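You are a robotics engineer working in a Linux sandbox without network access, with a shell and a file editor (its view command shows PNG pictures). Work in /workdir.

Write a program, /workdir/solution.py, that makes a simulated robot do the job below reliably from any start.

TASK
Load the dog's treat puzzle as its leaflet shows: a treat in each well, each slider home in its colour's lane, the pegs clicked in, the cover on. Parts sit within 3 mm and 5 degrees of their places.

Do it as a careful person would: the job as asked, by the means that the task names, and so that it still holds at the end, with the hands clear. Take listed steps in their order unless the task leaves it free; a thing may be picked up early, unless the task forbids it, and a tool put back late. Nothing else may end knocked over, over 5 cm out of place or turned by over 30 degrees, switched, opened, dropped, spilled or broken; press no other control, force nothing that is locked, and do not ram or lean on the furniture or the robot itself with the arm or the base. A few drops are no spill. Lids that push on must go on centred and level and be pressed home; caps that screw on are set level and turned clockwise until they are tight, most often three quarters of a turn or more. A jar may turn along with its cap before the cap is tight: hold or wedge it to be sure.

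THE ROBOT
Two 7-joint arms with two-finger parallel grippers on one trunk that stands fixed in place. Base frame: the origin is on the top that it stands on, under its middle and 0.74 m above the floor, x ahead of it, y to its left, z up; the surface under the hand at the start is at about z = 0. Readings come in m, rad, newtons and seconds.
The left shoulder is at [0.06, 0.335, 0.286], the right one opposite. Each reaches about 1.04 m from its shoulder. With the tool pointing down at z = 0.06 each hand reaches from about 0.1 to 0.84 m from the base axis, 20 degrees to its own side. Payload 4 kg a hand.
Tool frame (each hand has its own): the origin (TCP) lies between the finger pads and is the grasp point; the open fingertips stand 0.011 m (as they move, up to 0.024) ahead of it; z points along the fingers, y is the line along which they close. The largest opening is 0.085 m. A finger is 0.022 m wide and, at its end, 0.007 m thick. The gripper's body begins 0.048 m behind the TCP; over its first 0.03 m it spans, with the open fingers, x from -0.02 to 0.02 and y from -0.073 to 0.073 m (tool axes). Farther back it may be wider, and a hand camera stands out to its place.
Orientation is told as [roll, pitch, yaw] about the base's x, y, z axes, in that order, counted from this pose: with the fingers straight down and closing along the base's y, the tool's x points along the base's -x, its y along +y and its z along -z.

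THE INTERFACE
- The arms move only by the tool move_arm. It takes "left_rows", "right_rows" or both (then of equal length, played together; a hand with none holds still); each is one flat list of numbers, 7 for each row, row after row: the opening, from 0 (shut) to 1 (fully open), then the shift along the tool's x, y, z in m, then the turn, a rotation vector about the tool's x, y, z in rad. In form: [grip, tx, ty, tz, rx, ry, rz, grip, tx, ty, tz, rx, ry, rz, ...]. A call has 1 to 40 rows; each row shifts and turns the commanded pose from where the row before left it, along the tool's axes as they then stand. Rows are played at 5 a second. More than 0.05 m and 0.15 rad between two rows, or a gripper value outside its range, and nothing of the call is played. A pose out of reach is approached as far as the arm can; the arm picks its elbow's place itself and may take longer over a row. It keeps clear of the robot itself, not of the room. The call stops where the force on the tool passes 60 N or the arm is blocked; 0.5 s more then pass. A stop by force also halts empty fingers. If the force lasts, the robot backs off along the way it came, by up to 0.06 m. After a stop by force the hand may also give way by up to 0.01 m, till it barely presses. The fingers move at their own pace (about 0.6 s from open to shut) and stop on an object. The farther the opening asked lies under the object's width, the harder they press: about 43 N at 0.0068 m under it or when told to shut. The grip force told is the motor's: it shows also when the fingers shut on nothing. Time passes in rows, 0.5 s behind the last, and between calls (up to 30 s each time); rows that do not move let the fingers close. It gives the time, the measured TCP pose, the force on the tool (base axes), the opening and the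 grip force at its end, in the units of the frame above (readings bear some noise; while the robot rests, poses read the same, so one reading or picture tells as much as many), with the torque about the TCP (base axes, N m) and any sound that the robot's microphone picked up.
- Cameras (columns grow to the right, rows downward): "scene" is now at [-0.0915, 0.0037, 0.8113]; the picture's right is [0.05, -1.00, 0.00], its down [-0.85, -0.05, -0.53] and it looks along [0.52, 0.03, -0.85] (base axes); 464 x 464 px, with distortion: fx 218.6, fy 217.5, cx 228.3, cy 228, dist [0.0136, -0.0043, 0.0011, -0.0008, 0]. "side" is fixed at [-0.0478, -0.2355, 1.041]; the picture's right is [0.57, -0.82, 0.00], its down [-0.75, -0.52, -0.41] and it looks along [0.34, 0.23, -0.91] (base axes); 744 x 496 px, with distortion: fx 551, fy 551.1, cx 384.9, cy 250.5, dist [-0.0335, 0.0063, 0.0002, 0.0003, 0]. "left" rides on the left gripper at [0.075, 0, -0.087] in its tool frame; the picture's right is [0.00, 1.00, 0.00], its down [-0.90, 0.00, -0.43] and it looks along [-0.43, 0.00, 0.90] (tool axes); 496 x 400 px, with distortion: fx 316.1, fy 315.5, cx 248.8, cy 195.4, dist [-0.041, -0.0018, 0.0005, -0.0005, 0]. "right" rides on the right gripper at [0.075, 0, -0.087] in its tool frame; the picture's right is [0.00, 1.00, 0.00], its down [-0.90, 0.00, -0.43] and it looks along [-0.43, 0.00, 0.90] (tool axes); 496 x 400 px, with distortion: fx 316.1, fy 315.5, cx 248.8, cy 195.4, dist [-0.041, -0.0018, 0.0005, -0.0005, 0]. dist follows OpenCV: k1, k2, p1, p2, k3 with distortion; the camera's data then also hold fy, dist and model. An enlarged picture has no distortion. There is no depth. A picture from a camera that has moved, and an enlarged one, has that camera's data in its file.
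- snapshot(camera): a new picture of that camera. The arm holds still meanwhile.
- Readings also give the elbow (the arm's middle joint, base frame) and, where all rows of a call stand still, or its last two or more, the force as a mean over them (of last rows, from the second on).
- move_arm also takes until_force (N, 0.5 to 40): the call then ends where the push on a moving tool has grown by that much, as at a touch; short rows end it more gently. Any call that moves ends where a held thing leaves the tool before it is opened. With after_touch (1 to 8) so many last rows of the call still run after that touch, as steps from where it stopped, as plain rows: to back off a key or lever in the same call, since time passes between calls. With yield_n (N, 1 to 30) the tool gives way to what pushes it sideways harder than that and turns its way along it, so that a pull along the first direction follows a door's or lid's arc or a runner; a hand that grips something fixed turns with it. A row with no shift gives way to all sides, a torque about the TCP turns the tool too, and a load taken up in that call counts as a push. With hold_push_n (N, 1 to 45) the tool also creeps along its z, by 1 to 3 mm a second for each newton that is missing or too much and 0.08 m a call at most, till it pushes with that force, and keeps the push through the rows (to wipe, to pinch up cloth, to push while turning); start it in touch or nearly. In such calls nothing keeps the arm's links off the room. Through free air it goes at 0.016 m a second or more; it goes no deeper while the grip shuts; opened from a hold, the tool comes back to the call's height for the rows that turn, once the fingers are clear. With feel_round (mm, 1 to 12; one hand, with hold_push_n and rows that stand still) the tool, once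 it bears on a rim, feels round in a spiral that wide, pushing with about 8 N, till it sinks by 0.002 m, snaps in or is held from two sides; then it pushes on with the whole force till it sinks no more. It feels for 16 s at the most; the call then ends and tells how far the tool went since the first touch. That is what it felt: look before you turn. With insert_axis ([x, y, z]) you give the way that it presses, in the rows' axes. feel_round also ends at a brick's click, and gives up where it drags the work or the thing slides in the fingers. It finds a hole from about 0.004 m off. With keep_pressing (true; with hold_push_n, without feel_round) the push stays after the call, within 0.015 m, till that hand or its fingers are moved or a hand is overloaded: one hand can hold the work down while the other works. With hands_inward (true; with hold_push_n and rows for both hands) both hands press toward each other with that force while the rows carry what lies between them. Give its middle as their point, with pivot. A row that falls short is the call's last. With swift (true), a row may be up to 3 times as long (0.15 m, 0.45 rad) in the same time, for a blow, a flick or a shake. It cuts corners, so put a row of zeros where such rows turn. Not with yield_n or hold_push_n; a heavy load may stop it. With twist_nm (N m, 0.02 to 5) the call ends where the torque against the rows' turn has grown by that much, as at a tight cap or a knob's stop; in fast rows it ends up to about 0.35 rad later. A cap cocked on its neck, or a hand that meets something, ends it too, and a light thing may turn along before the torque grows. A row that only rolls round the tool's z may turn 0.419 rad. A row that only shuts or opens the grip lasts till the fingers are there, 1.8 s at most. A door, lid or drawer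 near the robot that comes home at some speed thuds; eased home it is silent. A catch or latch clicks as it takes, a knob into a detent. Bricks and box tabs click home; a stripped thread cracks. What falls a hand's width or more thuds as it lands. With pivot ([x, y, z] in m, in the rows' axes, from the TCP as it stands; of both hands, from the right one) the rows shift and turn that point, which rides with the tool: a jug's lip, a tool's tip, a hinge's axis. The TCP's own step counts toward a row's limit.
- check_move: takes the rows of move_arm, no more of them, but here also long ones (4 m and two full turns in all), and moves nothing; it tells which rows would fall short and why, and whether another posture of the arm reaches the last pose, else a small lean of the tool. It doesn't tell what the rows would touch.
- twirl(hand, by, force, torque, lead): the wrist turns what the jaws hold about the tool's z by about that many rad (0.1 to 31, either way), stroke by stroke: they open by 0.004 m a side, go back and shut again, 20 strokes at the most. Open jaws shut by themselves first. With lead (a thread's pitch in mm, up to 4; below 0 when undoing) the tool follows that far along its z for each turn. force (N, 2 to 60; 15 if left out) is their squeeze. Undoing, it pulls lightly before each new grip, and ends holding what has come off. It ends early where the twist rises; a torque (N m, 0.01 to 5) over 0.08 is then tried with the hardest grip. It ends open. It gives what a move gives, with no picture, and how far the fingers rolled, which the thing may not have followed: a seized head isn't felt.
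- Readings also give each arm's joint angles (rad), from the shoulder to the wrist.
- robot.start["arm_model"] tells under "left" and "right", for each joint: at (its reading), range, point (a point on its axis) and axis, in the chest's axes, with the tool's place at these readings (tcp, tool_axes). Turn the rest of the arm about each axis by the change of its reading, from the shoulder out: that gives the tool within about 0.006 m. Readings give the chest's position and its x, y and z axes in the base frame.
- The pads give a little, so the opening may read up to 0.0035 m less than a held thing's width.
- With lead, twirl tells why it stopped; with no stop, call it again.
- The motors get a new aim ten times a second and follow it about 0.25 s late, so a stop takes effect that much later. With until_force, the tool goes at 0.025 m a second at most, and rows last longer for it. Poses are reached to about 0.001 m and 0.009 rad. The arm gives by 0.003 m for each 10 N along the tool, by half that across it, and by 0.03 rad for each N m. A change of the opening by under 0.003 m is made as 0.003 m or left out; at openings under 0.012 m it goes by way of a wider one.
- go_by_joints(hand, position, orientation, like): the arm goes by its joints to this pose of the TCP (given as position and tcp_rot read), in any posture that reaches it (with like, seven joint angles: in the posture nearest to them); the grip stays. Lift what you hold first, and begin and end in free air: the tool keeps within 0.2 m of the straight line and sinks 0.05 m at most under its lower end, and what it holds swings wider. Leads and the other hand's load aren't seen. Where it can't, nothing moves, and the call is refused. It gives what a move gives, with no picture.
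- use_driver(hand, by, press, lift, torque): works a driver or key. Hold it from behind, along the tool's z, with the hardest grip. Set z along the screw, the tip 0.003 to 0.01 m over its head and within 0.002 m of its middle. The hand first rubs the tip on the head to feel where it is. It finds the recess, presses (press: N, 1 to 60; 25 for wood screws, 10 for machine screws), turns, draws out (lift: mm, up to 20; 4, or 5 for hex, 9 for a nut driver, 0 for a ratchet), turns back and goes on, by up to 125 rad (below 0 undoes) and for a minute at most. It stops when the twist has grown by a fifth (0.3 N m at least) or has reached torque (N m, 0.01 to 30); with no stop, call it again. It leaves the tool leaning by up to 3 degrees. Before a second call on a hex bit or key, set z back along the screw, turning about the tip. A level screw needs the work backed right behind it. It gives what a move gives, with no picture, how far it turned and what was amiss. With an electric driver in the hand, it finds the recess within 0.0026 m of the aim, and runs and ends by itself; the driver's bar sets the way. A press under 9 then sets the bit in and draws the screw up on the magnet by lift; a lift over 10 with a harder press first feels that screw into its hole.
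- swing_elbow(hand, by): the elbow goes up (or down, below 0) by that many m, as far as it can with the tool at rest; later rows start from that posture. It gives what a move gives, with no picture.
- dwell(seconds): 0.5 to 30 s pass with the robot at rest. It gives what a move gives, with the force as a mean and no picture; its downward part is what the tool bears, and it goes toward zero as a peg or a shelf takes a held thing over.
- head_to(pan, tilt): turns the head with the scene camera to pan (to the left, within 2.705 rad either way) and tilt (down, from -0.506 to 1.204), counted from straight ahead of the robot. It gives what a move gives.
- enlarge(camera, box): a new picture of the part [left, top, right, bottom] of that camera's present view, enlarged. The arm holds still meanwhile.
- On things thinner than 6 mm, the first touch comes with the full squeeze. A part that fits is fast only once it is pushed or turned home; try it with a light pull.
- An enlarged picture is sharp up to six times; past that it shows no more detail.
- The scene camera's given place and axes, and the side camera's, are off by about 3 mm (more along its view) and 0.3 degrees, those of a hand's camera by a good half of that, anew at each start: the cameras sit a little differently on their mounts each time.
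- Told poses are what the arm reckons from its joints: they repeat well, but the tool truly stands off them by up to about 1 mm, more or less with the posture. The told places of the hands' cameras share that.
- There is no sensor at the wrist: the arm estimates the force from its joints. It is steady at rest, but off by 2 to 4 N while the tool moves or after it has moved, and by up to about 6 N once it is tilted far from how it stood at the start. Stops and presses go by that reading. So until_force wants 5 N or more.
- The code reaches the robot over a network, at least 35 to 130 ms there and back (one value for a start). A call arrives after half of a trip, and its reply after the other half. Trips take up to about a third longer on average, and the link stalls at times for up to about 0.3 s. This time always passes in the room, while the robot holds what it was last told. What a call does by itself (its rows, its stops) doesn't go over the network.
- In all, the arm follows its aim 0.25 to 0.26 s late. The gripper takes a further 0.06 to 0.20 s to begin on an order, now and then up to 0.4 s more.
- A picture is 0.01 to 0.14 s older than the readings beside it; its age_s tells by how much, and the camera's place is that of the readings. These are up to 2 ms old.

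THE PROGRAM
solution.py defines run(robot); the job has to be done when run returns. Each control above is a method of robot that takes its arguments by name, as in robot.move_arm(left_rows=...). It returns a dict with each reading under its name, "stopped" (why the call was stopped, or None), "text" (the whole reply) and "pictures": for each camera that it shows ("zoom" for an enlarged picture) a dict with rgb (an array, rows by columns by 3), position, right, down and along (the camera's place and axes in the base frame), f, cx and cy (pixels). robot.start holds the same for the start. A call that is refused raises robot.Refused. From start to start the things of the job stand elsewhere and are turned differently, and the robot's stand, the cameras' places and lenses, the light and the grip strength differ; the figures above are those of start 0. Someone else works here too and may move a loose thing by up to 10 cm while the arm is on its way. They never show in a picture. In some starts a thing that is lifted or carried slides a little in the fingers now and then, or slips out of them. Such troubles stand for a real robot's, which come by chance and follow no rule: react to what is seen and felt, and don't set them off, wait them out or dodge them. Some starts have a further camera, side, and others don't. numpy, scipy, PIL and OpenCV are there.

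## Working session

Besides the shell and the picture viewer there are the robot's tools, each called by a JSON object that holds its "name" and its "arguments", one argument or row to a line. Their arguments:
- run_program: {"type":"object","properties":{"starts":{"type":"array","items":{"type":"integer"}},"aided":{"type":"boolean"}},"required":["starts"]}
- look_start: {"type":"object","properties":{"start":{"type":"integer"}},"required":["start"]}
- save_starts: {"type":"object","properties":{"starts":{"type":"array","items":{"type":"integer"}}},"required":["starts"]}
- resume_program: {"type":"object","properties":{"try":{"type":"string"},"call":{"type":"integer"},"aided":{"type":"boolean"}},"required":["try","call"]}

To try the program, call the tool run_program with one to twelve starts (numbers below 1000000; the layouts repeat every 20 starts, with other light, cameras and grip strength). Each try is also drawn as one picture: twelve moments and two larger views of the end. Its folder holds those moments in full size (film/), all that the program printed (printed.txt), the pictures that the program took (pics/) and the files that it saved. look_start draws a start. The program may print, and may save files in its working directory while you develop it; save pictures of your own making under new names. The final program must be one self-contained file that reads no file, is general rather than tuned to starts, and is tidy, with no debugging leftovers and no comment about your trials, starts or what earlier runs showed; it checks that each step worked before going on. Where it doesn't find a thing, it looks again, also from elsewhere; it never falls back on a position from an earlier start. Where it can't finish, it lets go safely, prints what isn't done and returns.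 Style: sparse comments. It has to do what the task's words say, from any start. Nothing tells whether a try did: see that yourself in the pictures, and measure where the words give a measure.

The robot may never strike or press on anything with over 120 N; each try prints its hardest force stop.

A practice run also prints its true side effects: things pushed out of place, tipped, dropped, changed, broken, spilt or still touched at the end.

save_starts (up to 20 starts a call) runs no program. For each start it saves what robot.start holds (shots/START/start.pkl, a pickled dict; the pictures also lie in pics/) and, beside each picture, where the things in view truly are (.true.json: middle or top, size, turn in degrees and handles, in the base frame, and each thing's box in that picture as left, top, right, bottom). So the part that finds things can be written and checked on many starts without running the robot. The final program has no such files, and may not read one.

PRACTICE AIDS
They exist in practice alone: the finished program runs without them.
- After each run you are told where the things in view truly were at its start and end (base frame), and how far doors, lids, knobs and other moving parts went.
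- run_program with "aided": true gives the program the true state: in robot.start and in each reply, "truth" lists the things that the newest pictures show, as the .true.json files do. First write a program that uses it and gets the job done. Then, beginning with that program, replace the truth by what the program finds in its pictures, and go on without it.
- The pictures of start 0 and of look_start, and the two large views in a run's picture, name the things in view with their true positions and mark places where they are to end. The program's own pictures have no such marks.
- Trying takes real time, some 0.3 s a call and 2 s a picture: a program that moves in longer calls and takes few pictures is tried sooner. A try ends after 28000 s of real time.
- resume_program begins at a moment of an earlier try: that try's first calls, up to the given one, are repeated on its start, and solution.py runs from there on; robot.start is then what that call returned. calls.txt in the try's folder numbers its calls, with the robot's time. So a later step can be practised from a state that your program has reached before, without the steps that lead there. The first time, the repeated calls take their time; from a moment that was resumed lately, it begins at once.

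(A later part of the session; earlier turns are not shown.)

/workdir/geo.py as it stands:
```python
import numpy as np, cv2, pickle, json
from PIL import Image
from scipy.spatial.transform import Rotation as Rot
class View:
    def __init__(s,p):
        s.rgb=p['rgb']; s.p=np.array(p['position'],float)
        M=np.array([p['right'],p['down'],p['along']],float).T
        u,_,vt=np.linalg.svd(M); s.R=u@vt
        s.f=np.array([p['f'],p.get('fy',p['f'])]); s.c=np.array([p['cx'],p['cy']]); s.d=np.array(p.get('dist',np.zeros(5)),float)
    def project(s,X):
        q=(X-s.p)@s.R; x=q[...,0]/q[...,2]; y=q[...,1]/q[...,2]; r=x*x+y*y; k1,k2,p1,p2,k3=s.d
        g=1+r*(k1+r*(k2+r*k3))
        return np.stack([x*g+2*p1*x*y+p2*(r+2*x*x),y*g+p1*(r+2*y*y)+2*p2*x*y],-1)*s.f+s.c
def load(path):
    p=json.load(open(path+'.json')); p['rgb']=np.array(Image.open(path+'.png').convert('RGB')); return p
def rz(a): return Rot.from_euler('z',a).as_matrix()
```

View /workdir/pics/m1.png

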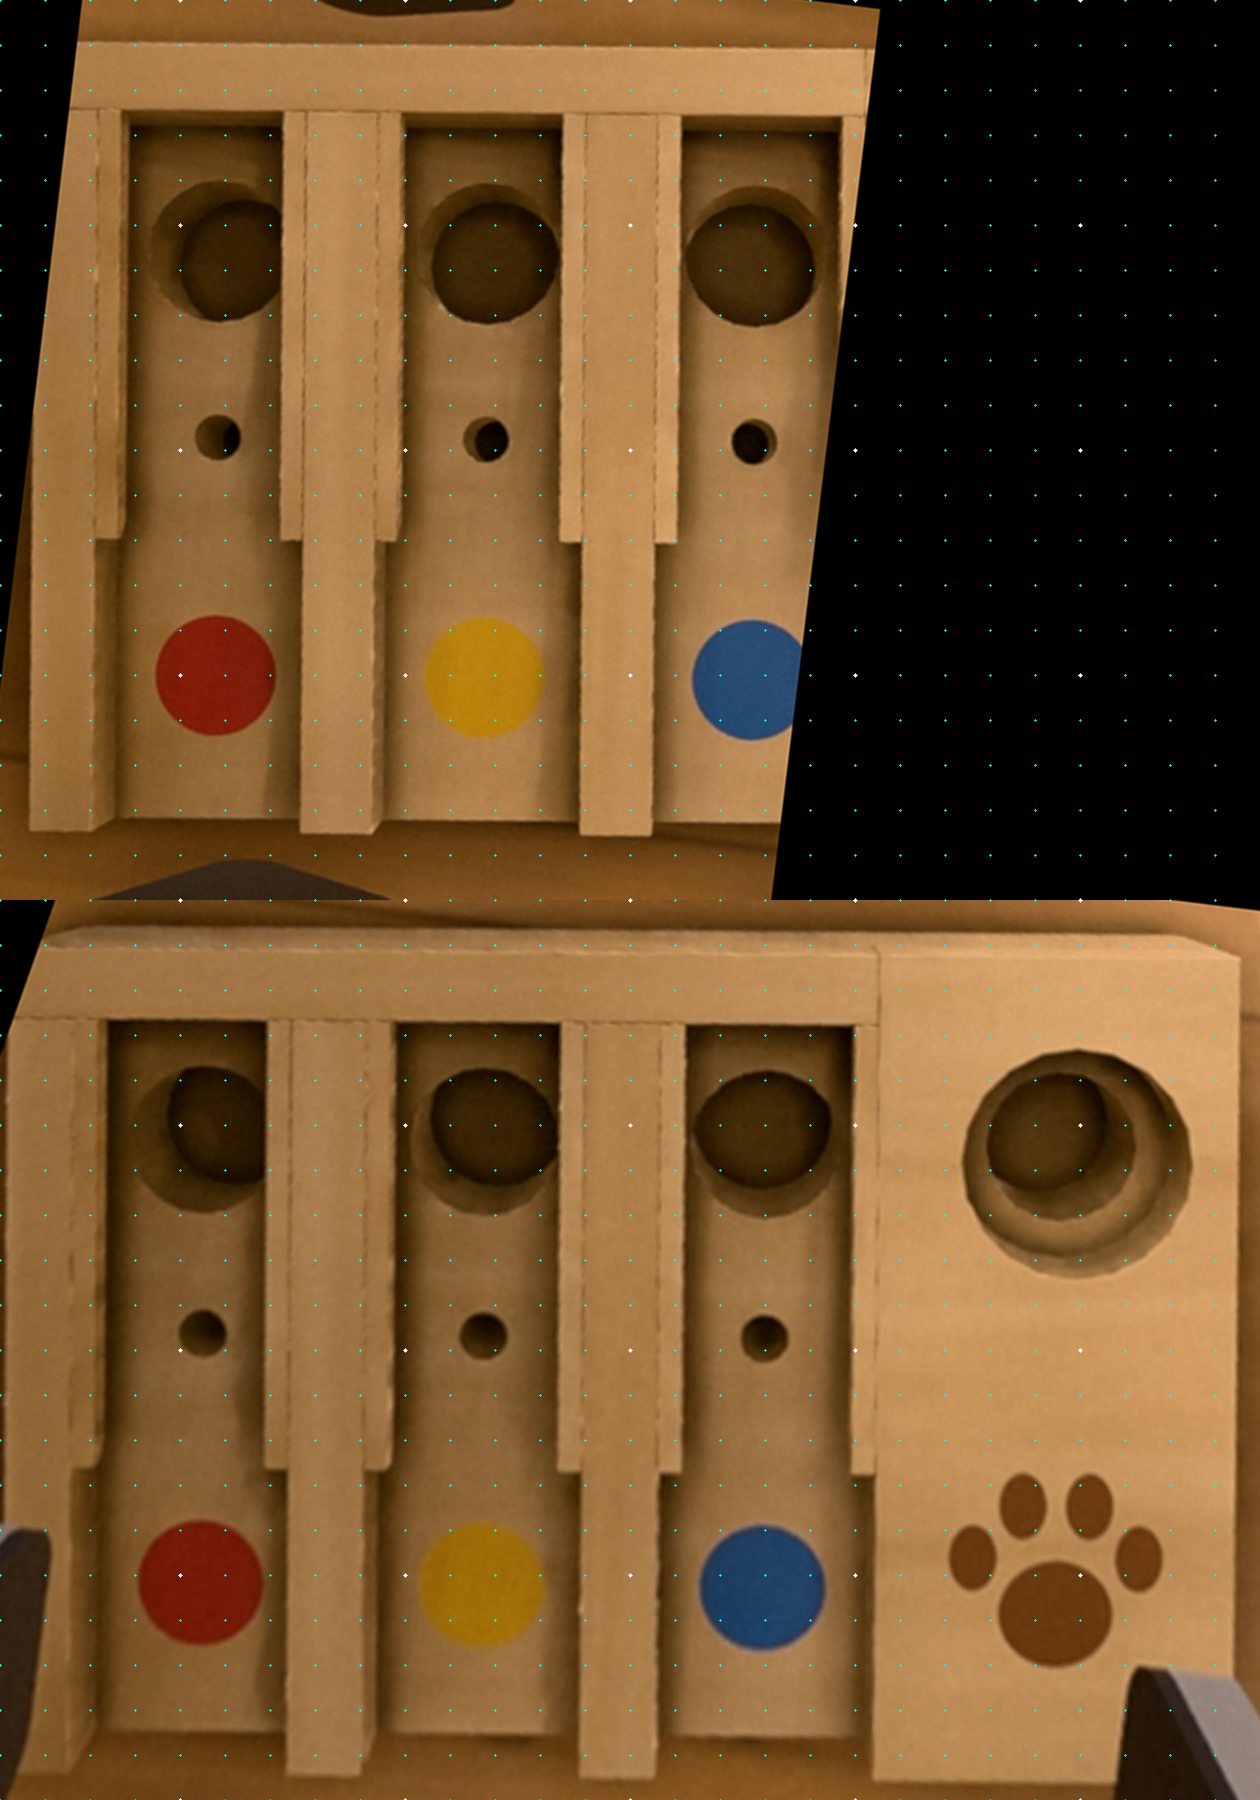

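```bash
cd /workdir; cat > ba.py <<'EOF'
from geo import *
from scipy.optimize import least_squares
from scipy.ndimage import map_coordinates
L=pickle.load(open('runs/004_start0/log.pkl','rb'))
views=[View(l['pic']) for l in L[:12]]+[View(load('runs/003_start0/pics/'+n)) for n in ('021_zoom','022_zoom','020_left','018_left')]
D=dict(x0=-93,pitch=62,zf=25,doty=-54,dotr=14,holey=1,holer=5.2,welly=44.5,wellr=16.2,cx=93,cy=44.5,cr=24,lip=18,wall=23,lipy=-22.5,endy=72.5,
 px=93,py=-56,pa=12,pb=11,t1x=17.5,t1y=-43,t2x=7,t2y=-32,ta=5,tb=7,zs=26,wr2=16.2,zb=6,zb2=6)
names=list(D)
def model(d):
    P=[];T=[];K=[]
    def ell(x,y,z,a,b,n,k):
        t=np.arange(n)*2*np.pi/n
        P.append(np.c_[x+a*np.cos(t),y+b*np.sin(t),t*0+z]); T.append(np.c_[-a*np.sin(t),b*np.cos(t),t*0]); K.extend([k]*n)
    def line(a,b,n,k):
        a=np.array(a,float);b=np.array(b,float);t=(np.arange(n)+.5)/n*.9+.05
        P.append(np.c_[a+np.outer(t,b-a),t*0+38]); T.append(np.tile([*(b-a),0],(n,1))); K.extend([k]*n)
    for i in range(3):
        x=d['x0']+i*d['pitch']
        ell(x,d['doty'],d['zf'],d['dotr'],d['dotr'],32,'dot'); ell(x,d['holey'],d['zf'],d['holer'],d['holer'],20,'hole'); ell(x,d['welly'],d['zf'],d['wellr'],d['wellr'],32,'well')
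        ell(x,d['welly'],d['zb'],d['wellr'],d['wellr'],32,'bottom')
        for s in (-1,1):
            line((x+s*d['lip'],d['lipy']),(x+s*d['lip'],d['endy']),12,'lip'); line((x+s*d['wall'],-87.5),(x+s*d['wall'],d['lipy']),8,'wall')
            line((x+s*(d['lip']+1),d['lipy']),(x+s*(d['wall']-1),d['lipy']),2,'lipend')
        line((x-16,d['endy']),(x+16,d['endy']),6,'end')
    ell(d['cx'],d['cy'],38,d['cr'],d['cr'],40,'recess'); ell(d['cx'],d['cy'],d['zs'],d['wr2'],d['wr2'],32,'well2')
    ell(d['px'],d['py'],38,d['pa'],d['pb'],30,'paw')
    for s in (-1,1):
        for k in '12': ell(d['px']+s*d['t'+k+'x'],d['t'+k+'y'],38,d['ta'],d['tb'],14,'paw')
    line((-130,87.5),(130,87.5),20,'out'); line((-130,-87.5),(-130,87.5),16,'out'); line((130,-87.5),(130,87.5),16,'out'); line((56,-87.5),(130,-87.5),10,'out')
    T=np.vstack(T); return np.vstack(P)/1000,T/np.linalg.norm(T,axis=1)[:,None],np.array(K)
def unpack(x):
    d=dict(zip(names,x[:len(names)])); r=x[len(names):]
    return d,r[:4],r[4:10],r[10:].reshape(-1,6)
import copy
def cam(v,he,e):
    w=copy.copy(v); w.p=v.p+v.R@he[:3]/1000+e[:3]/1000; w.R=Rot.from_rotvec(e[3:]/1000).as_matrix()@v.R@Rot.from_rotvec(he[3:]/1000).as_matrix(); return w
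x=np.r_[[D[n] for n in names],255,-7,0,np.radians(-173.3)*1000,np.zeros(6),np.zeros(6*len(views))].astype(float)
x0=x.copy()
labs=[cv2.GaussianBlur(np.log(v.rgb.astype(np.float32)+12),(0,0),0.7) for v in views]
for it,(wmm,kinds) in enumerate([(6,'dot paw'),(3,'dot paw hole'),(2,'dot paw hole recess'),(1.5,None),(1.5,None),(1,None),(0.8,None)]):
    d,pose,he,es=unpack(x); P,T,K=model(d); R=rz(pose[3]/1000); t=pose[:3]/1000
    obs=[]
    for v,e,lab in zip(views,es,labs):
        w=cam(v,he,e); X=P@R.T+t; uv=w.project(X); tt=w.project(X+1e-3*T@R.T)-uv; sc=np.linalg.norm(tt,axis=1); n=np.c_[tt[:,1],-tt[:,0]]/sc[:,None]
        c=(w.p-t)@R; top=P+(c-P)*((0.038-P[:,2])/(c[2]-P[:,2]))[:,None]; fl=P+(c-P)*((d['zf']/1000-P[:,2])/(c[2]-P[:,2]))[:,None]
        xl=(np.round((P[:,0]*1000-d['x0'])/62)*62+d['x0'])/1000
        ok=(P[:,2]>0.037)|((abs(top[:,0]-xl)<np.where(top[:,1]>-0.024,0.017,0.022))&(top[:,1]<0.071))|(K=='well2')
        ok&=(K!='bottom')|(np.hypot(fl[:,0]-xl,fl[:,1]-d['welly']/1000)<0.014)
        if kinds: ok&=np.isin(K,kinds.split())
        H,W=lab.shape[:2]; ok&=(uv[:,0]>8)&(uv[:,0]<W-8)&(uv[:,1]>8)&(uv[:,1]<H-8)
        i=np.where(ok)[0]; m=max(2,wmm*np.median(sc)); s=np.arange(-m-1,m+1.01,0.25)
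        q=uv[i,None]+s[None,:,None]*n[i,None]
        pr=np.stack([map_coordinates(lab[...,k],[q[...,1],q[...,0]],order=1) for k in range(3)],-1)
        g=np.linalg.norm(pr[:,8:]-pr[:,:-8],axis=-1); j=g.argmax(1); good=(g.max(1)>0.12)&(j>0)&(j<g.shape[1]-1)
        obs.append((i[good],(uv[i]+s[4:-4][j][:,None]*n[i])[good],n[i][good],np.median(sc)))
    def res(x):
        d,pose,he,es=unpack(x); P,_,_=model(d); X=P@rz(pose[3]/1000).T+pose[:3]/1000
        r=[np.sum((cam(v,he,e).project(X[i])-q)*n,1)/sc/0.15 for v,e,(i,q,n,sc) in zip(views,es,obs)]
        return np.concatenate(r+[(x[:len(names)]-x0[:len(names)])/(0.3 if it<1 else 2),he/3,(es/[.3,.3,.3,.5,.5,.5]).ravel()*2,[pose[2]*5]])
    x=least_squares(res,x,loss='soft_l1' if it<4 else 'cauchy',max_nfev=12).x
d,pose,he,es=unpack(x)
print({k:round(float(v),2) for k,v in d.items()}); print(pose,np.degrees(pose[3]/1000),he.round(2)); print(es.round(2))
r=res(x); Ks=np.concatenate([K[o[0]] for o in obs]); r=r[:len(Ks)]*.15
print({k:(int((Ks==k).sum()),round(float(np.median(abs(r[Ks==k]))),3)) for k in set(Ks)})
pickle.dump((d,pose,he,es),open('ba.pkl','wb'))
ims=[]
for k in (6,9):
    w=cam(views[k],he,es[k]); im=cv2.resize(views[k].rgb,None,fx=2,fy=2,interpolation=cv2.INTER_CUBIC)
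    for u in w.project(model(d)[0]@rz(pose[3]/1000).T+pose[:3]/1000): cv2.circle(im,tuple(np.round(u*2+.5).astype(int)),1,(0,255,255),-1)
    ims.append(im)
Image.fromarray(np.hstack([i[:780] for i in ims])).save('pics/m1.png')
EOF
time python3 ba.py
```

```text
{'x0': -92.73, 'pitch': 61.92, 'zf': 26.18, 'doty': -54.57, 'dotr': 13.55, 'holey': 0.45, 'holer': 5.0, 'welly': 43.45, 'wellr': 16.12, 'cx': 96.04, 'cy': 43.44, 'cr': 23.92, 'lip': 17.8, 'wall': 22.84, 'lipy': -22.74, 'endy': 72.27, 'px': 92.25, 'py': -51.54, 'pa': 11.81, 'pb': 11.0, 't1x': 17.45, 't1y': -43.16, 't2x': 7.0, 't2y': -32.1, 'ta': 5.23, 'tb': 10.19, 'zs': 26.06, 'wr2': 16.12, 'zb': 8.01, 'zb2': 6.0}
[ 2.57365160e+02 -9.16031526e+00  1.28653708e-02 -3.02728789e+03] -173.45081930058825 [ 0.08 -0.05  1.13 -2.8  -1.54 -0.76]
[[ 0.07  0.12  0.15  1.05  2.28 -0.1 ]
 [-0.    0.05 -0.02  0.31  2.2  -0.51]
 [-0.06  0.18 -0.12  0.09  0.    0.39]
 [ 0.09 -0.75 -0.66  1.97 -0.24  0.15]
 [-0.02 -0.11  0.05  1.98  0.04  0.52]
 [-0.05 -0.   -0.07  2.22  0.27  0.12]
 [-0.03  0.22 -0.05  0.12 -0.02  1.11]
 [ 0.72  0.59 -0.02  0.03 -0.03  0.02]
 [-0.09 -0.1  -0.04  0.02  0.04 -0.01]
 [ 0.38 -0.03 -0.13 -0.04 -0.09  0.04]
 [-0.04 -0.09  0.08  0.05  2.37 -0.38]
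 [-0.06 -0.3  -0.11  0.01  0.05 -0.03]
 [-1.11 -0.02  0.59 -0.1   0.07 -0.07]
 [ 0.03 -0.08  0.19 -0.04  4.64 -0.14]
 [ 0.48  0.04  0.25 -0.01  5.71 -0.08]
 [ 0.05  0.16  0.09  0.14  3.87  0.52]]
{np.str_('wall'): (486, 0.168), np.str_('lipend'): (145, 0.165), np.str_('well2'): (362, 0.171), np.str_('paw'): (616, 0.171), np.str_('well'): (912, 0.18), np.str_('recess'): (448, 0.218), np.str_('lip'): (790, 0.198), np.str_('bottom'): (437, 0.133), np.str_('out'): (524, 0.157), np.str_('end'): (222, 0.172), np.str_('dot'): (1088, 0.159), np.str_('hole'): (782, 0.183)}
real	0m25.521s
user	0m35.854s
sys	0m0.379s
```

View /workdir/pics/m1.png

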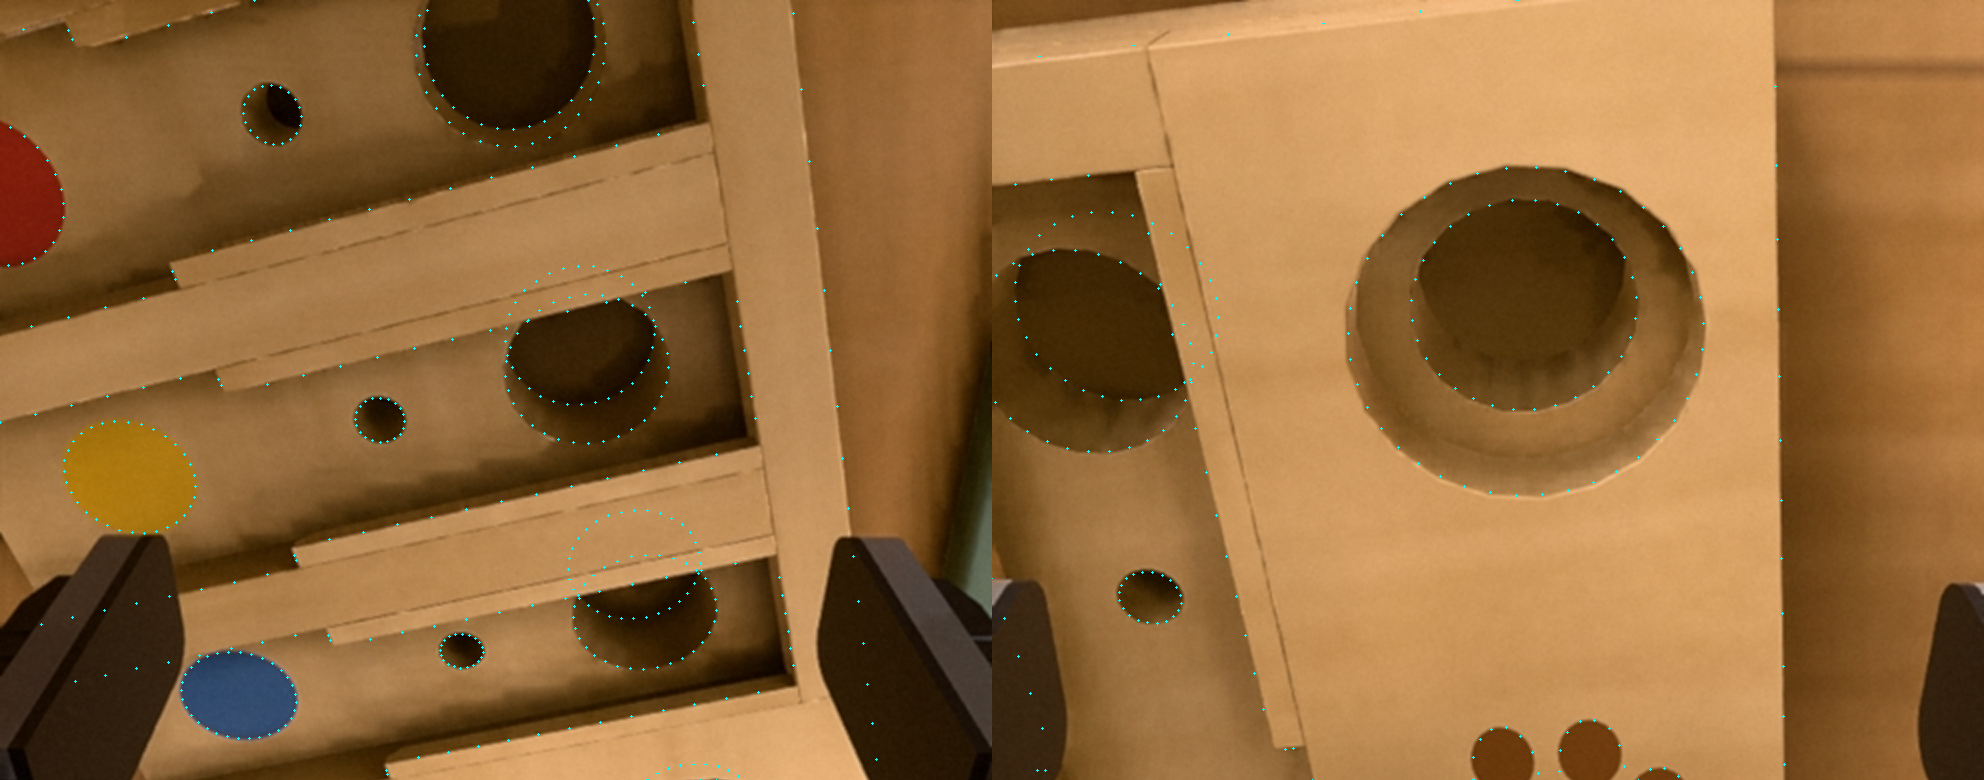

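```bash
cd /workdir
cat > /tmp/x.py <<'EOF'
import sys; sys.path.insert(0,'/workdir')
from geo import *
tiles=[];tiles2=[]
for s in range(20):
    p=load(f'shots/{s}/pics/000_side'); v=View(p)
    im=cv2.GaussianBlur(p['rgb'].astype(np.float32),(0,0),1.0)+4
    # rectified
    xs=np.arange(0.56,0.08,-0.0015); ys=np.arange(0.55,-0.05,-0.0015)
    X,Y=np.meshgrid(xs,ys,indexing='ij'); uv=v.project(np.stack([X,Y,X*0+0.012],-1)).astype(np.float32)
    r=cv2.remap(im,uv[...,0],uv[...,1],cv2.INTER_LINEAR,borderValue=(4,4,4))
    a=np.log(r[...,0]/r[...,1]); 
    tiles.append(np.clip(r,0,255).astype(np.uint8)); tiles2.append(cv2.applyColorMap(np.clip((a+0.1)*280,0,255).astype(np.uint8),cv2.COLORMAP_TURBO)[...,::-1])
idx=[0,1,3,6,7,8,11,12,16,19]
Image.fromarray(np.vstack([np.hstack([t[i] for i in idx[k:k+5]]) for k in (0,5) for t in (tiles,tiles2)])).save('pics/m1.png')
EOF
python3 /tmp/x.py
```

```text
(no output)
```

View /workdir/pics/m1.png

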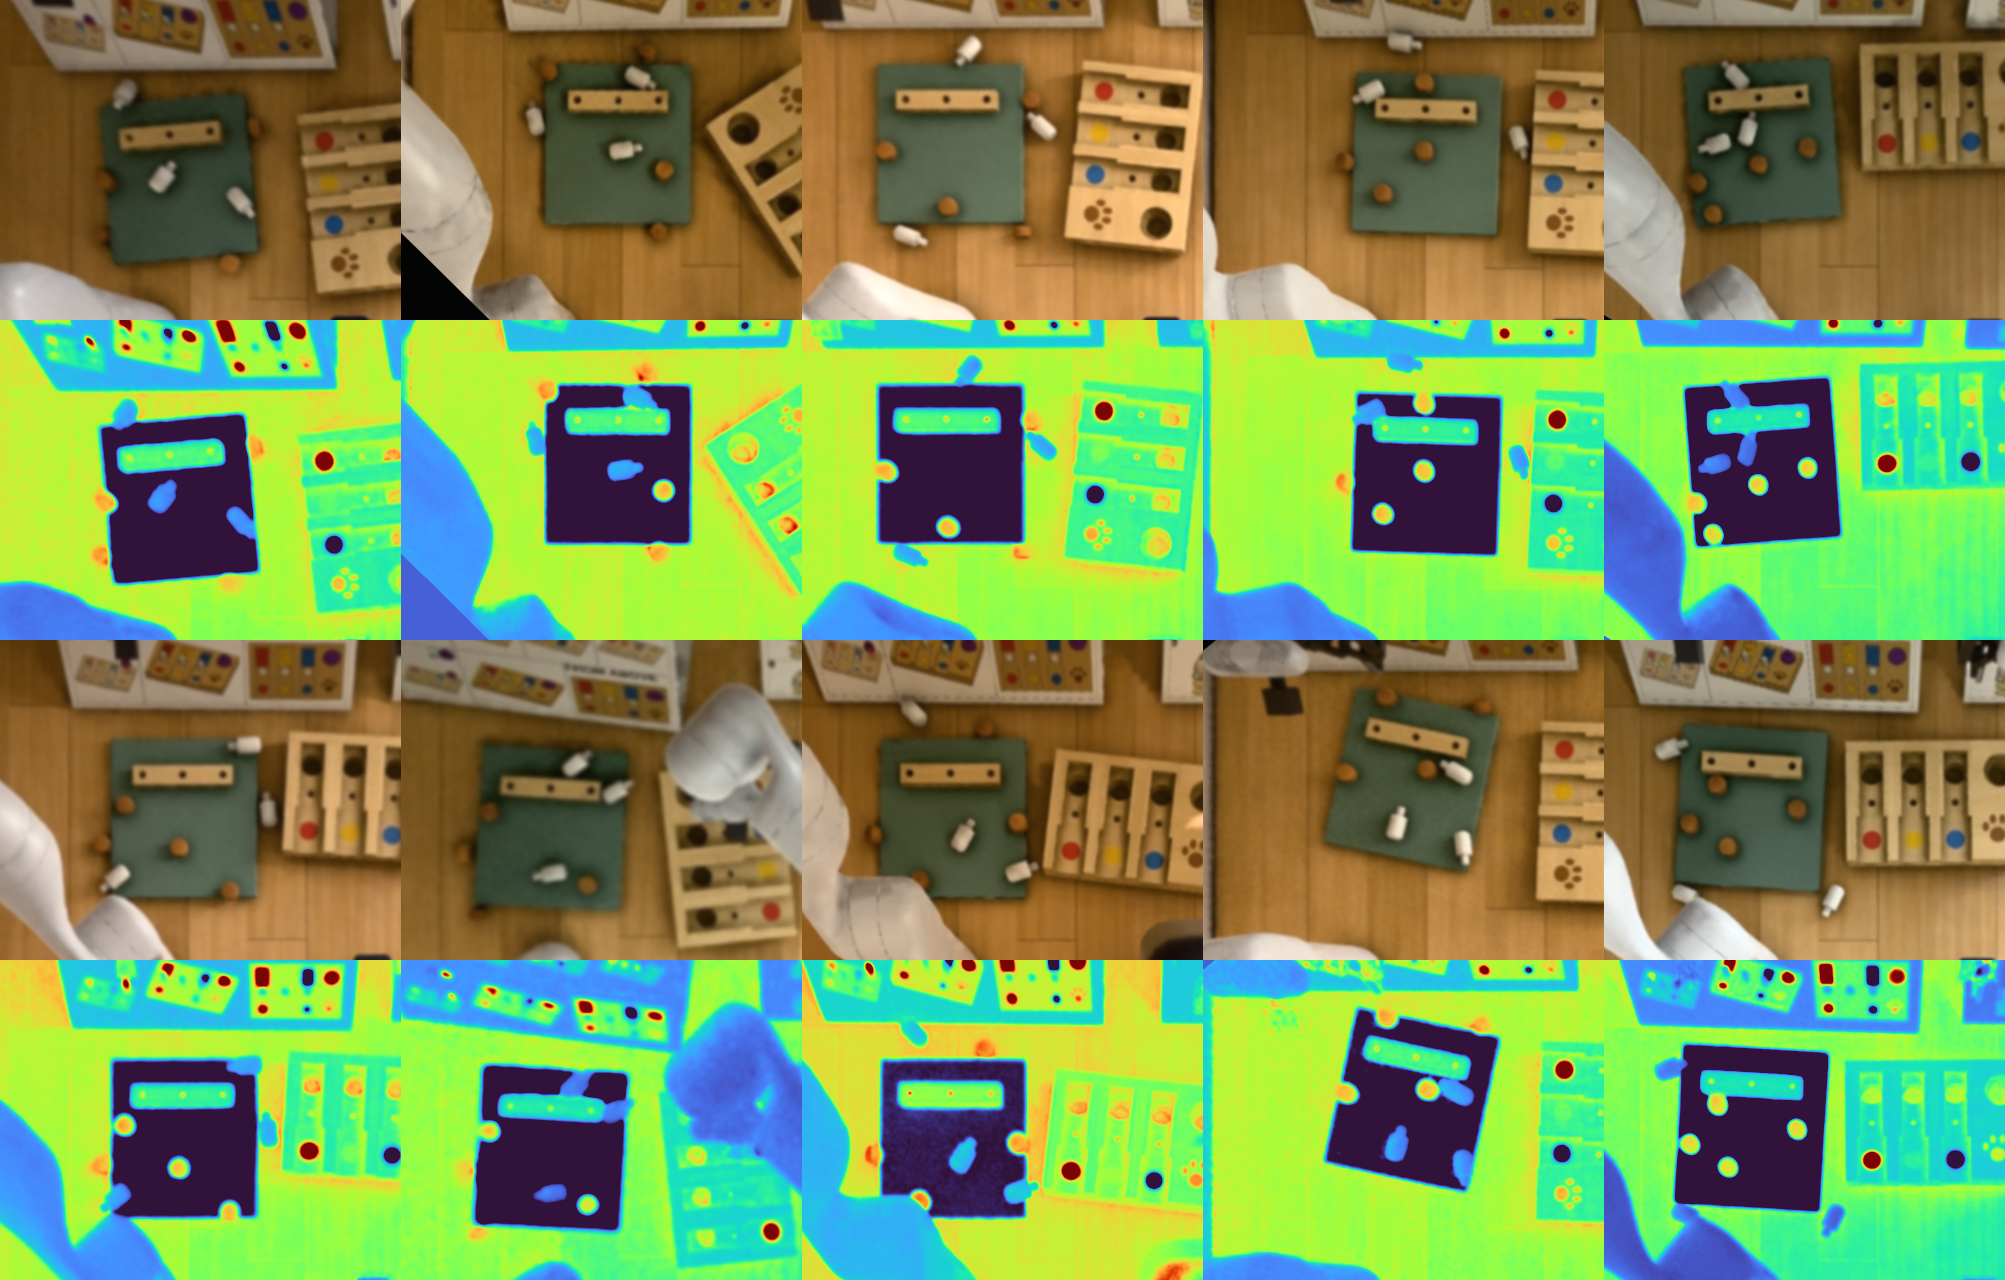

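```bash
cd /workdir; cat > /tmp/x.py <<'EOF'
import sys; sys.path.insert(0,'/workdir')
from geo import *
from scipy.optimize import least_squares
d=pickle.load(open('shots/0/start.pkl','rb'))
def fk(m,q):
    R=np.eye(3);t=np.zeros(3);pts=[];ax=[]
    for a,p,dq in zip(m['axis'],m['point'],np.array(q)-m['at']):
        a=np.array(a)/np.linalg.norm(a);p=np.array(p)
        pts.append(R@p+t);ax.append(R@a)
        S=Rot.from_rotvec(a*dq).as_matrix(); t=t+R@(p-S@p); R=R@S
    return R@m['tcp']+t+[0,0,0.2858],R@np.array(m['tool_axes']).T,np.array(pts)+[0,0,0.2858],np.array(ax)
np.set_printoptions(precision=4,suppress=True)
for s in (0,2):
  d=pickle.load(open(f'shots/{s}/start.pkl','rb'))
  for side in ('left','right'):
    m=d['arm_model'][side]
    p,R,pts,ax=fk(m,np.zeros(7)); print(side,p,R.round(3).tolist()); 
    if s==0: print(np.c_[pts,ax])
d=pickle.load(open('shots/0/start.pkl','rb'))
print(fk(d['arm_model']['left'],[0.86, -0.49, 0.908, 2.066, 0.384, 1.401, 3.061])[:2])
print(fk(d['arm_model']['right'],[0.515, 0.311, 1.171, 1.529, -0.286, 1.491, -2.48])[:2])
for s in range(20):
    d=pickle.load(open(f'shots/{s}/start.pkl','rb')); print(s,d['left_joint angles'],d['right_joint angles'])
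EOF
python3 /tmp/x.py
```

```text
left [0.06   0.3288 1.3305] [[-1.0, 0.0, 0.0], [-0.0, -1.0, 0.0], [0.0, 0.0, 1.0]]
[[ 0.06    0.33    0.1575  0.      0.     -1.    ]
 [ 0.06    0.3354  0.2858 -0.      1.      0.    ]
 [ 0.06    0.3417  0.4962 -0.      0.      1.    ]
 [ 0.06    0.3354  0.7066 -0.0002  1.     -0.    ]
 [ 0.0599  0.329   0.915   0.0001  0.      1.    ]
 [ 0.06    0.3288  1.021  -0.0002  1.     -0.    ]
 [ 0.06    0.3287  1.1885  0.0001  0.      1.    ]]
right [ 0.06   -0.3286  1.3305] [[-1.0, 0.0, -0.0], [-0.0, -1.0, 0.0], [-0.0, 0.0, 1.0]]
[[ 0.06   -0.33    0.1575  0.      0.      1.    ]
 [ 0.06   -0.3354  0.2858  0.      1.      0.    ]
 [ 0.06   -0.3418  0.4962 -0.      0.     -1.    ]
 [ 0.06   -0.3354  0.7066  0.      1.     -0.    ]
 [ 0.06   -0.329   0.915  -0.      0.     -1.    ]
 [ 0.06   -0.3288  1.021  -0.0001  1.     -0.    ]
 [ 0.06   -0.3286  1.1885  0.     -0.     -1.    ]]
left [0.0599 0.3286 1.3305] [[-1.0, -0.0, -0.0], [0.0, -1.0, -0.0], [-0.0, -0.0, 1.0]]
right [ 0.06   -0.3286  1.3304] [[-1.0, 0.0, 0.0], [-0.0, -1.0, 0.0], [0.0, 0.0, 1.0]]
(array([0.2499, 0.4501, 0.3005]), array([[-1.    , -0.0007,  0.0042],
       [-0.0008,  1.    , -0.002 ],
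       [-0.0042, -0.002 , -1.    ]]))
(array([ 0.4328, -0.4596,  0.3484]), array([[-1.    , -0.0002,  0.    ],
       [-0.0002,  1.    , -0.0008],
       [-0.    , -0.0008, -1.    ]]))
0 [-0.082, 0.216, -0.532, 1.649, 0.113, 1.304, 2.672] [-0.154, 0.309, -0.787, 1.461, 0.218, 1.463, 2.508]
1 [-0.257, 0.485, -0.768, 1.525, 0.346, 1.271, 2.585] [-0.131, 0.368, -0.766, 1.648, 0.269, 1.234, 2.45]
2 [0.202, 0.627, -0.545, 1.126, 0.309, 1.466, 2.449] [0.515, 0.311, 1.171, 1.529, -0.286, 1.491, -2.48]
3 [-0.885, 0.625, -1.477, 1.716, 0.634, 1.396, 2.445] [0.099, 0.386, -0.599, 1.459, 0.218, 1.363, 2.433]
4 [-0.031, 0.143, 0.485, 1.607, -0.068, 1.407, -2.62] [0.859, 0.412, 0.0, 1.187, -0.002, 1.541, 2.283]
5 [0.599, 0.466, 1.114, 1.41, -0.417, 1.518, -2.651] [0.082, 0.41, -0.616, 1.531, 0.241, 1.279, 2.409]
6 [-0.216, 0.211, -0.681, 1.607, 0.136, 1.37, 2.66] [0.037, 0.293, -0.565, 1.4, 0.155, 1.494, 2.546]
7 [-0.606, 0.459, -1.148, 1.466, 0.419, 1.482, 2.599] [0.014, 0.36, -0.983, 1.452, 0.298, 1.487, 2.15]
8 [-0.766, 0.543, -1.309, 1.649, 0.534, 1.368, 2.519] [0.489, 0.227, -0.26, 1.45, 0.058, 1.473, 2.393]
9 [0.408, 0.517, 0.881, 1.332, -0.393, 1.47, -2.697] [0.752, 0.291, -0.007, 1.353, 0.002, 1.497, 2.382]
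10 [0.344, 0.463, -0.389, 1.412, 0.176, 1.302, 2.398] [-0.82, 0.726, -1.559, 1.686, 0.731, 1.475, 2.323]
11 [-0.232, 0.147, 0.447, 1.538, -0.063, 1.47, -2.459] [0.901, 0.4, 0.093, 1.319, -0.037, 1.424, 2.332]
12 [-0.016, 0.173, 0.518, 1.691, -0.089, 1.302, -2.59] [0.824, 0.351, 0.026, 1.271, -0.01, 1.518, 2.342]
13 [-0.325, 0.396, -0.773, 1.436, 0.276, 1.419, 2.69] [0.251, 0.168, -0.454, 1.531, 0.073, 1.461, 2.433]
14 [0.194, 0.415, -0.525, 1.433, 0.209, 1.349, 2.414] [0.707, 0.473, 1.211, 1.477, -0.442, 1.494, -2.642]
15 [0.693, 0.26, 1.066, 1.536, -0.229, 1.48, -2.761] [0.099, 0.384, -0.586, 1.473, 0.213, 1.347, 2.442]
16 [-0.126, 0.176, -0.518, 1.691, 0.093, 1.297, 2.731] [-0.117, 0.326, -0.778, 1.436, 0.229, 1.47, 2.484]
17 [0.389, 0.332, 0.775, 1.58, -0.241, 1.328, -2.728] [0.712, 0.319, -0.077, 1.452, 0.024, 1.37, 2.349]
18 [-0.635, 0.585, -1.232, 1.646, 0.567, 1.321, 2.45] [0.468, 0.225, -0.281, 1.482, 0.061, 1.443, 2.395]
19 [-0.878, 0.517, -1.326, 1.735, 0.52, 1.306, 2.581] [0.721, 0.33, -0.059, 1.52, 0.019, 1.292, 2.36]
```

```bash
cd /workdir; cat > kin0.py <<'EOF'
import numpy as np, cv2, pickle, time
from scipy.spatial.transform import Rotation as Rot
DOWN=np.diag([-1.,1.,-1.])
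def rot_of(rpy): return Rot.from_euler('xyz',rpy).as_matrix()@DOWN
def rpy_of(R): return Rot.from_matrix(R@DOWN).as_euler('xyz')
def rv(v): return Rot.from_rotvec(v).as_matrix()
class Arm:
    def __init__(s,robot,name):
        s.r=robot; s.n=name; s.g=1.0; s.take(robot.start)
        m=robot.start['arm_model'][name]; s.sg=1 if name=='left' else -1
        s.ax=np.array(m['axis']); s.ax/=np.linalg.norm(s.ax,axis=1)[:,None]; s.pt=np.array(m['point'])+robot.start['chest position']; s.at=np.array(m['at'])
        s.tcp=np.array(m['tcp'])+robot.start['chest position']; s.tR=np.array(m['tool_axes']).T
    def take(s,o):
        s.p=np.array(o[s.n+'_position']); s.R=rot_of(o[s.n+'_tcp_rot']); s.q=np.array(o[s.n+'_joint angles']); s.o=o
    def fk(s,q):
        R=np.eye(3);t=np.zeros(3)
        for S,p in zip(Rot.from_rotvec(s.ax*(q-s.at)[:,None]).as_matrix(),s.pt):
            t=t+R@(p-S@p); R=R@S
        return R@s.tcp+t,R@s.tR
    def ik(s,p,R):
        W=np.array(p)-0.3095*R[:,2]-[0.06,s.sg*0.33,0.2858]
        az=np.arctan2(W[1],W[0]); d=np.linalg.norm(W); a,b=0.4208,0.3144
        q4=np.arccos((d*d-a*a-b*b)/(2*a*b)); q2=np.arccos(W[2]/d)-np.arctan2(b*np.sin(q4),a+b*np.cos(q4))
        M=(rv([0,0,az])@rv([0,q2+q4,0])).T@R@np.diag([-1.,-1,1])
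        q6=np.arctan2(M[0,2],M[2,2]); q5=0
        if abs(M[1,2])>1e-3:
            q5=np.arctan(M[1,2]/M[0,2]); q6=np.arctan2(M[0,2]*np.cos(q5)+M[1,2]*np.sin(q5),M[2,2])
        N=(rv([0,0,q5])@rv([0,q6,0])).T@M
        return np.array([-s.sg*az,q2,0,q4,s.sg*q5,q6,s.sg*np.arctan2(N[1,0],N[0,0])])
    def play(s,poses,**k):
        rows=[];p,R=s.p,s.R
        for p1,R1 in poses:
            rows+=[s.g,*(R.T@(p1-p)),*Rot.from_matrix(R.T@R1).as_rotvec()]; p,R=p1,R1
        o=s.r.move_arm(**{s.n+'_rows':[float(x) for x in rows]},**k); s.take(o); return o
    def rep(s,tag,p,q,t0,c0):
        print(tag,s.n,'err',np.round((s.p-p)*1000,1),'dq',np.round(s.q-q,2),'q',np.round(q,2),'t',round(s.o['clock']-c0,1),s.o['stopped'] or '')
    def cart(s,p,R):
        q=s.ik(p,R); q0=s.ik(s.p,s.R); n=int(min(40,max(4,np.abs(q-q0).max()/0.08))); c0=s.o['clock']
        ps=[s.fk(q0+(q-q0)*(i+1)/n) for i in range(n)]; ps[-1]=(np.array(p),R)
        s.play(ps); s.rep('cart',p,q,0,c0)
    def joint(s,p,R):
        q=s.ik(p,R); c0=s.o['clock']
        try: s.take(s.r.go_by_joints(hand=s.n,position=[float(x) for x in p],orientation=[float(x) for x in rpy_of(R)],like=[float(x) for x in q]))
        except s.r.Refused as e: print('refused',e)
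        s.rep('joint',p,q,0,c0)
EOF
cat kin0.py > solution.py; cat >> solution.py <<'EOF'
def run(robot):
    L=Arm(robot,'left'); Rr=Arm(robot,'right')
    Y=lambda d: rot_of([0,0,np.radians(d)])
    L.joint([0.33,0.3,0.3],Y(90)); print(L.o['text'].replace('\n',' | '))
    Rr.joint([0.3,-0.4,0.3],Y(-90))
    for f in (L.cart,L.joint):
        f([0.33,0.28,0.1],Y(90))
        f([0.3,0.0,0.1],Y(90))
        f([0.3,0.0,0.1],Y(-100))
        f([0.33,0.3,0.1],Y(180))
        f([0.33,0.3,0.1],Y(60))
        f([0.25,-0.05,0.1],Y(200))
        f([0.33,0.3,0.3],Y(90))
    L.joint([0.21,0.39,0.1],rv([0,0.4,0])@Y(90))
    L.cart([0.19,0.39,0.06],rv([0,0.4,0])@Y(90))
    L.cart([0.3,0.1,0.1],rv([0,0.4,0])@Y(90))
    L.cart([0.3,0.1,0.1],Y(90))
    L.joint([0.33,0.3,0.3],Y(90))
EOF
```

```text
(no output)
```

{"name": "run_program", "arguments": {
  "starts": [0]
}}

```text
start 0: the program ran to its end; ended at 109 s after 21 calls; force stops 0; side effects: none; picture: runs/005_start0/film.png
truly, at the start (base frame, m): treat puzzle middle [0.255, -0.007, 0.019], turned -173.0 degrees; round dog treat middle [0.165, 0.202, 0.011], turned 143.0 degrees; round dog treat middle [0.208, 0.397, 0.008], turned 21.0 degrees; round dog treat middle [0.367, 0.163, 0.013], turned 6.0 degrees; round dog treat middle [0.284, 0.385, 0.018], turned 30.0 degrees; red slider middle [0.278, -0.35, 0.025], turned 2.0 degrees; yellow slider middle [0.282, -0.239, 0.025], turned 84.0 degrees; blue slider middle [0.167, -0.283, 0.023], turned -4.0 degrees; round cover middle [0.407, -0.369, 0.031], turned 86.0 degrees; locking peg middle [0.251, 0.181, 0.021], turned 168.0 degrees; locking peg middle [0.292, 0.296, 0.021], turned -8.0 degrees; locking peg middle [0.413, 0.358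, 0.019], turned 29.0 degrees; treat puzzle leaflet middle [0.554, 0.256, 0.133], turned -90.0 degrees; oil lamp leaflet middle [0.569, -0.25, 0.133], turned -90.0 degrees; treat board middle [0.292, 0.282, 0.012], turned -85.0 degrees; slider board middle [0.3, -0.251, 0.005], turned -96.0 degrees
truly, at the end (base frame, m): treat puzzle middle [0.255, -0.007, 0.019], turned -173.0 degrees; round dog treat middle [0.165, 0.202, 0.011], turned 143.0 degrees; round dog treat middle [0.208, 0.397, 0.008], turned 21.0 degrees; round dog treat middle [0.367, 0.163, 0.013], turned 6.0 degrees; round dog treat middle [0.284, 0.385, 0.018], turned 30.0 degrees; red slider middle [0.278, -0.35, 0.025], turned 2.0 degrees; yellow slider middle [0.282, -0.239, 0.025], turned 84.0 degrees; blue slider middle [0.167, -0.283, 0.023], turned -4.0 degrees; round cover middle [0.407, -0.369, 0.031], turned 86.0 degrees; locking peg middle [0.251, 0.181, 0.021], turned 168.0 degrees; locking peg middle [0.292, 0.296, 0.021], turned -8.0 degrees; locking peg middle [0.413, 0.358, 0.019], turned 29.0 degrees; treat board middle [0.292, 0.282, 0.012], turned -85.0 degrees; treat puzzle leaflet middle [0.554, 0.256, 0.133], turned -90.0 degrees; slider board middle [0.3, -0.251, 0.005], turned -96.0 degrees; oil lamp leaflet middle [0.569, -0.25, 0.133], turned -90.0 degrees
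q [-0.28 -0.12  0.    1.99  0.    1.27  1.85] t 7.0 
cart left err [-0.7  0.4 -0.6] dq [-0.04  0.   -0.04 -0.    0.03 -0.   -0.03] q [0.18 0.31 0.   2.35 0.   0.49 1.39] t 5.4 
cart left err [ 2.6 -1.1  1.9] dq [-0.04  0.   -0.04 -0.01  0.03  0.01 -0.03] q [0.94 0.52 0.   1.93 0.   0.69 0.63] t 2.4 
cart left err [-1.   1.2 -1.4] dq [ 0.54  0.09  0.78  0.03 -0.6   0.11  0.59] q [ 0.94  0.52  0.    1.93  0.    0.69 -2.34] t 8.0 
cart left err [ 0.5 -0.5  0.4] dq [ 0.33  0.01  0.42  0.01 -0.26  0.02  0.29] q [ 0.11  0.3   0.    2.35  0.    0.49 -0.11] t 6.0 
cart left err [-0.4 -0.3  0.3] dq [-0.13  0.01 -0.16 -0.01  0.1   0.01 -0.11] q [0.11 0.3  0.   2.35 0.   0.49 1.98] t 5.8 
cart left err [-0.7 -0.4 -0.6] dq [ 0.36  0.04  0.52  0.01 -0.4   0.06  0.38] q [ 1.11  0.54  0.    1.88  0.    0.72 -1.46] t 8.7 
cart left err [ 0.2  0.9 -0.4] dq [ 0.51 -0.03  0.48  0.02  0.04 -0.   -0.04] q [ 0.11 -0.07  0.    1.95  0.    1.26  1.46] t 7.8 
joint left err [-0.8  0.  -0.2] dq [-0.02  0.   -0.02  0.    0.01 -0.   -0.  ] q [0.18 0.31 0.   2.35 0.   0.49 1.39] t 3.0 
joint left err [ 0.  -0.  -0.1] dq [-0.02  0.   -0.02 -0.    0.02  0.   -0.01] q [0.94 0.52 0.   1.93 0.   0.69 0.63] t 2.9 
joint left err [-0.3 -0.  -0.6] dq [ 0.01 -0.    0.02  0.   -0.02 -0.    0.03] q [ 0.94  0.52  0.    1.93  0.    0.69 -2.34] t 9.2 
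joint left err [-0.2  0.1  0. ] dq [-0.02  0.   -0.01 -0.   -0.    0.    0.01] q [ 0.11  0.3   0.    2.35  0.    0.49 -0.11] t 7.1 
joint left err [ 0.   0.  -0.4] dq [-0.02  0.   -0.02 -0.    0.02 -0.   -0.03] q [0.11 0.3  0.   2.35 0.   0.49 1.98] t 6.8 
joint left err [-0.4 -0.1  0.1] dq [ 0.01 -0.    0.02  0.   -0.02  0.    0.02] q [ 1.11  0.54  0.    1.88  0.    0.72 -1.46] t 10.6 
joint left err [0.3 0.1 0.2] dq [ 0.09 -0.    0.09  0.    0.    0.   -0.  ] q [ 0.11 -0.07  0.    1.95  0.    1.26  1.46] t 9.2 
joint left err [-0.2  0.5 -0.1] dq [-0.01 -0.    0.    0.    0.   -0.01  0.  ] q [-0.22  0.38  0.    2.37  0.12  0.78  1.69] t 2.1 
cart left err [-0.6 -1.   0.4] dq [ 0.01  0.    0.02 -0.   -0.01  0.01  0.01] q [-0.24  0.5   0.    2.46  0.17  0.57  1.65] t 1.4 
cart left err [-0.2  0.6  1.1] dq [-0.15  0.01 -0.2  -0.01  0.12 -0.02 -0.12] q [ 0.57  0.6   0.    1.89 -0.25  1.01  1.17] t 3.2 
cart left err [ 0.  -0.1  0.1] dq [-0.08  0.   -0.09 -0.    0.06 -0.   -0.06] q [0.76 0.4  0.   2.17 0.   0.57 0.81] t 1.6 
joint left err [-0.3 -0.2  0. ] dq [ 0.07 -0.    0.07  0.    0.01 -0.   -0.01] q [ 0.11 -0.07  0.    1.95  0.    1.26  1.46] t 3.6
```

```bash
cd /workdir; cat $(ls -d runs/* | tail -1)/printed.txt | head -12
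```

```text
joint left err [-0.3 -0.5  0.2] dq [-0.01 -0.   -0.01  0.    0.    0.    0.  ] q [ 0.11 -0.07  0.    1.95  0.    1.26  1.46] t 4.2 
clock: 4.2 | left_position: [0.3297, 0.2995, 0.3002] | left_tcp_rot: [0.0, -0.002, 1.569] | left_ft_force: [1.0, -0.3, 1.5] | left_ft_torque: [0.26, -0.03, -0.17] | left_width: 0.0853 | left_grip_force: 0.1 | left_joint angles: [0.103, -0.066, -0.007, 1.948, 0.002, 1.26, 1.463] | left_elbow: [0.0329, 0.338, 0.7059] | right_position: [0.4291, -0.1655, 0.3458] | right_tcp_rot: [0.0, 0.0, 0.0] | right_ft_force: [0.1, 0.1, -0.2] | right_ft_torque: [-0.01, 0.0, -0.01] | right_width: 0.0853 | right_grip_force: 0.1 | right_joint angles: [-0.154, 0.309, -0.787, 1.461, 0.218, 1.463, 2.508] | right_elbow: [0.1811, -0.3561, 0.688] | chest position: [-0.0001, -0.0002, 0.2858] | chest axes: [[1.0, 0.0, 0.0], [0.0, 1.0, 0.0], [0.0, 0.0, 1.0]] | head pan, tilt: [0.054, 1.018]
joint right err [-0.4  0.2  0.6] dq [-0.01 -0.   -0.   -0.    0.    0.   -0.  ] q [-0.28 -0.12  0.    1.99  0.    1.27  1.85] t 7.0 
cart left err [-0.7  0.4 -0.6] dq [-0.04  0.   -0.04 -0.    0.03 -0.   -0.03] q [0.18 0.31 0.   2.35 0.   0.49 1.39] t 5.4 
cart left err [ 2.6 -1.1  1.9] dq [-0.04  0.   -0.04 -0.01  0.03  0.01 -0.03] q [0.94 0.52 0.   1.93 0.   0.69 0.63] t 2.4 
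cart left err [-1.   1.2 -1.4] dq [ 0.54  0.09  0.78  0.03 -0.6   0.11  0.59] q [ 0.94  0.52  0.    1.93  0.    0.69 -2.34] t 8.0 
cart left err [ 0.5 -0.5  0.4] dq [ 0.33  0.01  0.42  0.01 -0.26  0.02  0.29] q [ 0.11  0.3   0.    2.35  0.    0.49 -0.11] t 6.0 
cart left err [-0.4 -0.3  0.3] dq [-0.13  0.01 -0.16 -0.01  0.1   0.01 -0.11] q [0.11 0.3  0.   2.35 0.   0.49 1.98] t 5.8 
cart left err [-0.7 -0.4 -0.6] dq [ 0.36  0.04  0.52  0.01 -0.4   0.06  0.38] q [ 1.11  0.54  0.    1.88  0.    0.72 -1.46] t 8.7 
cart left err [ 0.2  0.9 -0.4] dq [ 0.51 -0.03  0.48  0.02  0.04 -0.   -0.04] q [ 0.11 -0.07  0.    1.95  0.    1.26  1.46] t 7.8 
joint left err [-0.8  0.  -0.2] dq [-0.02  0.   -0.02  0.    0.01 -0.   -0.  ] q [0.18 0.31 0.   2.35 0.   0.49 1.39] t 3.0 
joint left err [ 0.  -0.  -0.1] dq [-0.02  0.   -0.02 -0.    0.02  0.   -0.01] q [0.94 0.52 0.   1.93 0.   0.69 0.63] t 2.9 
```

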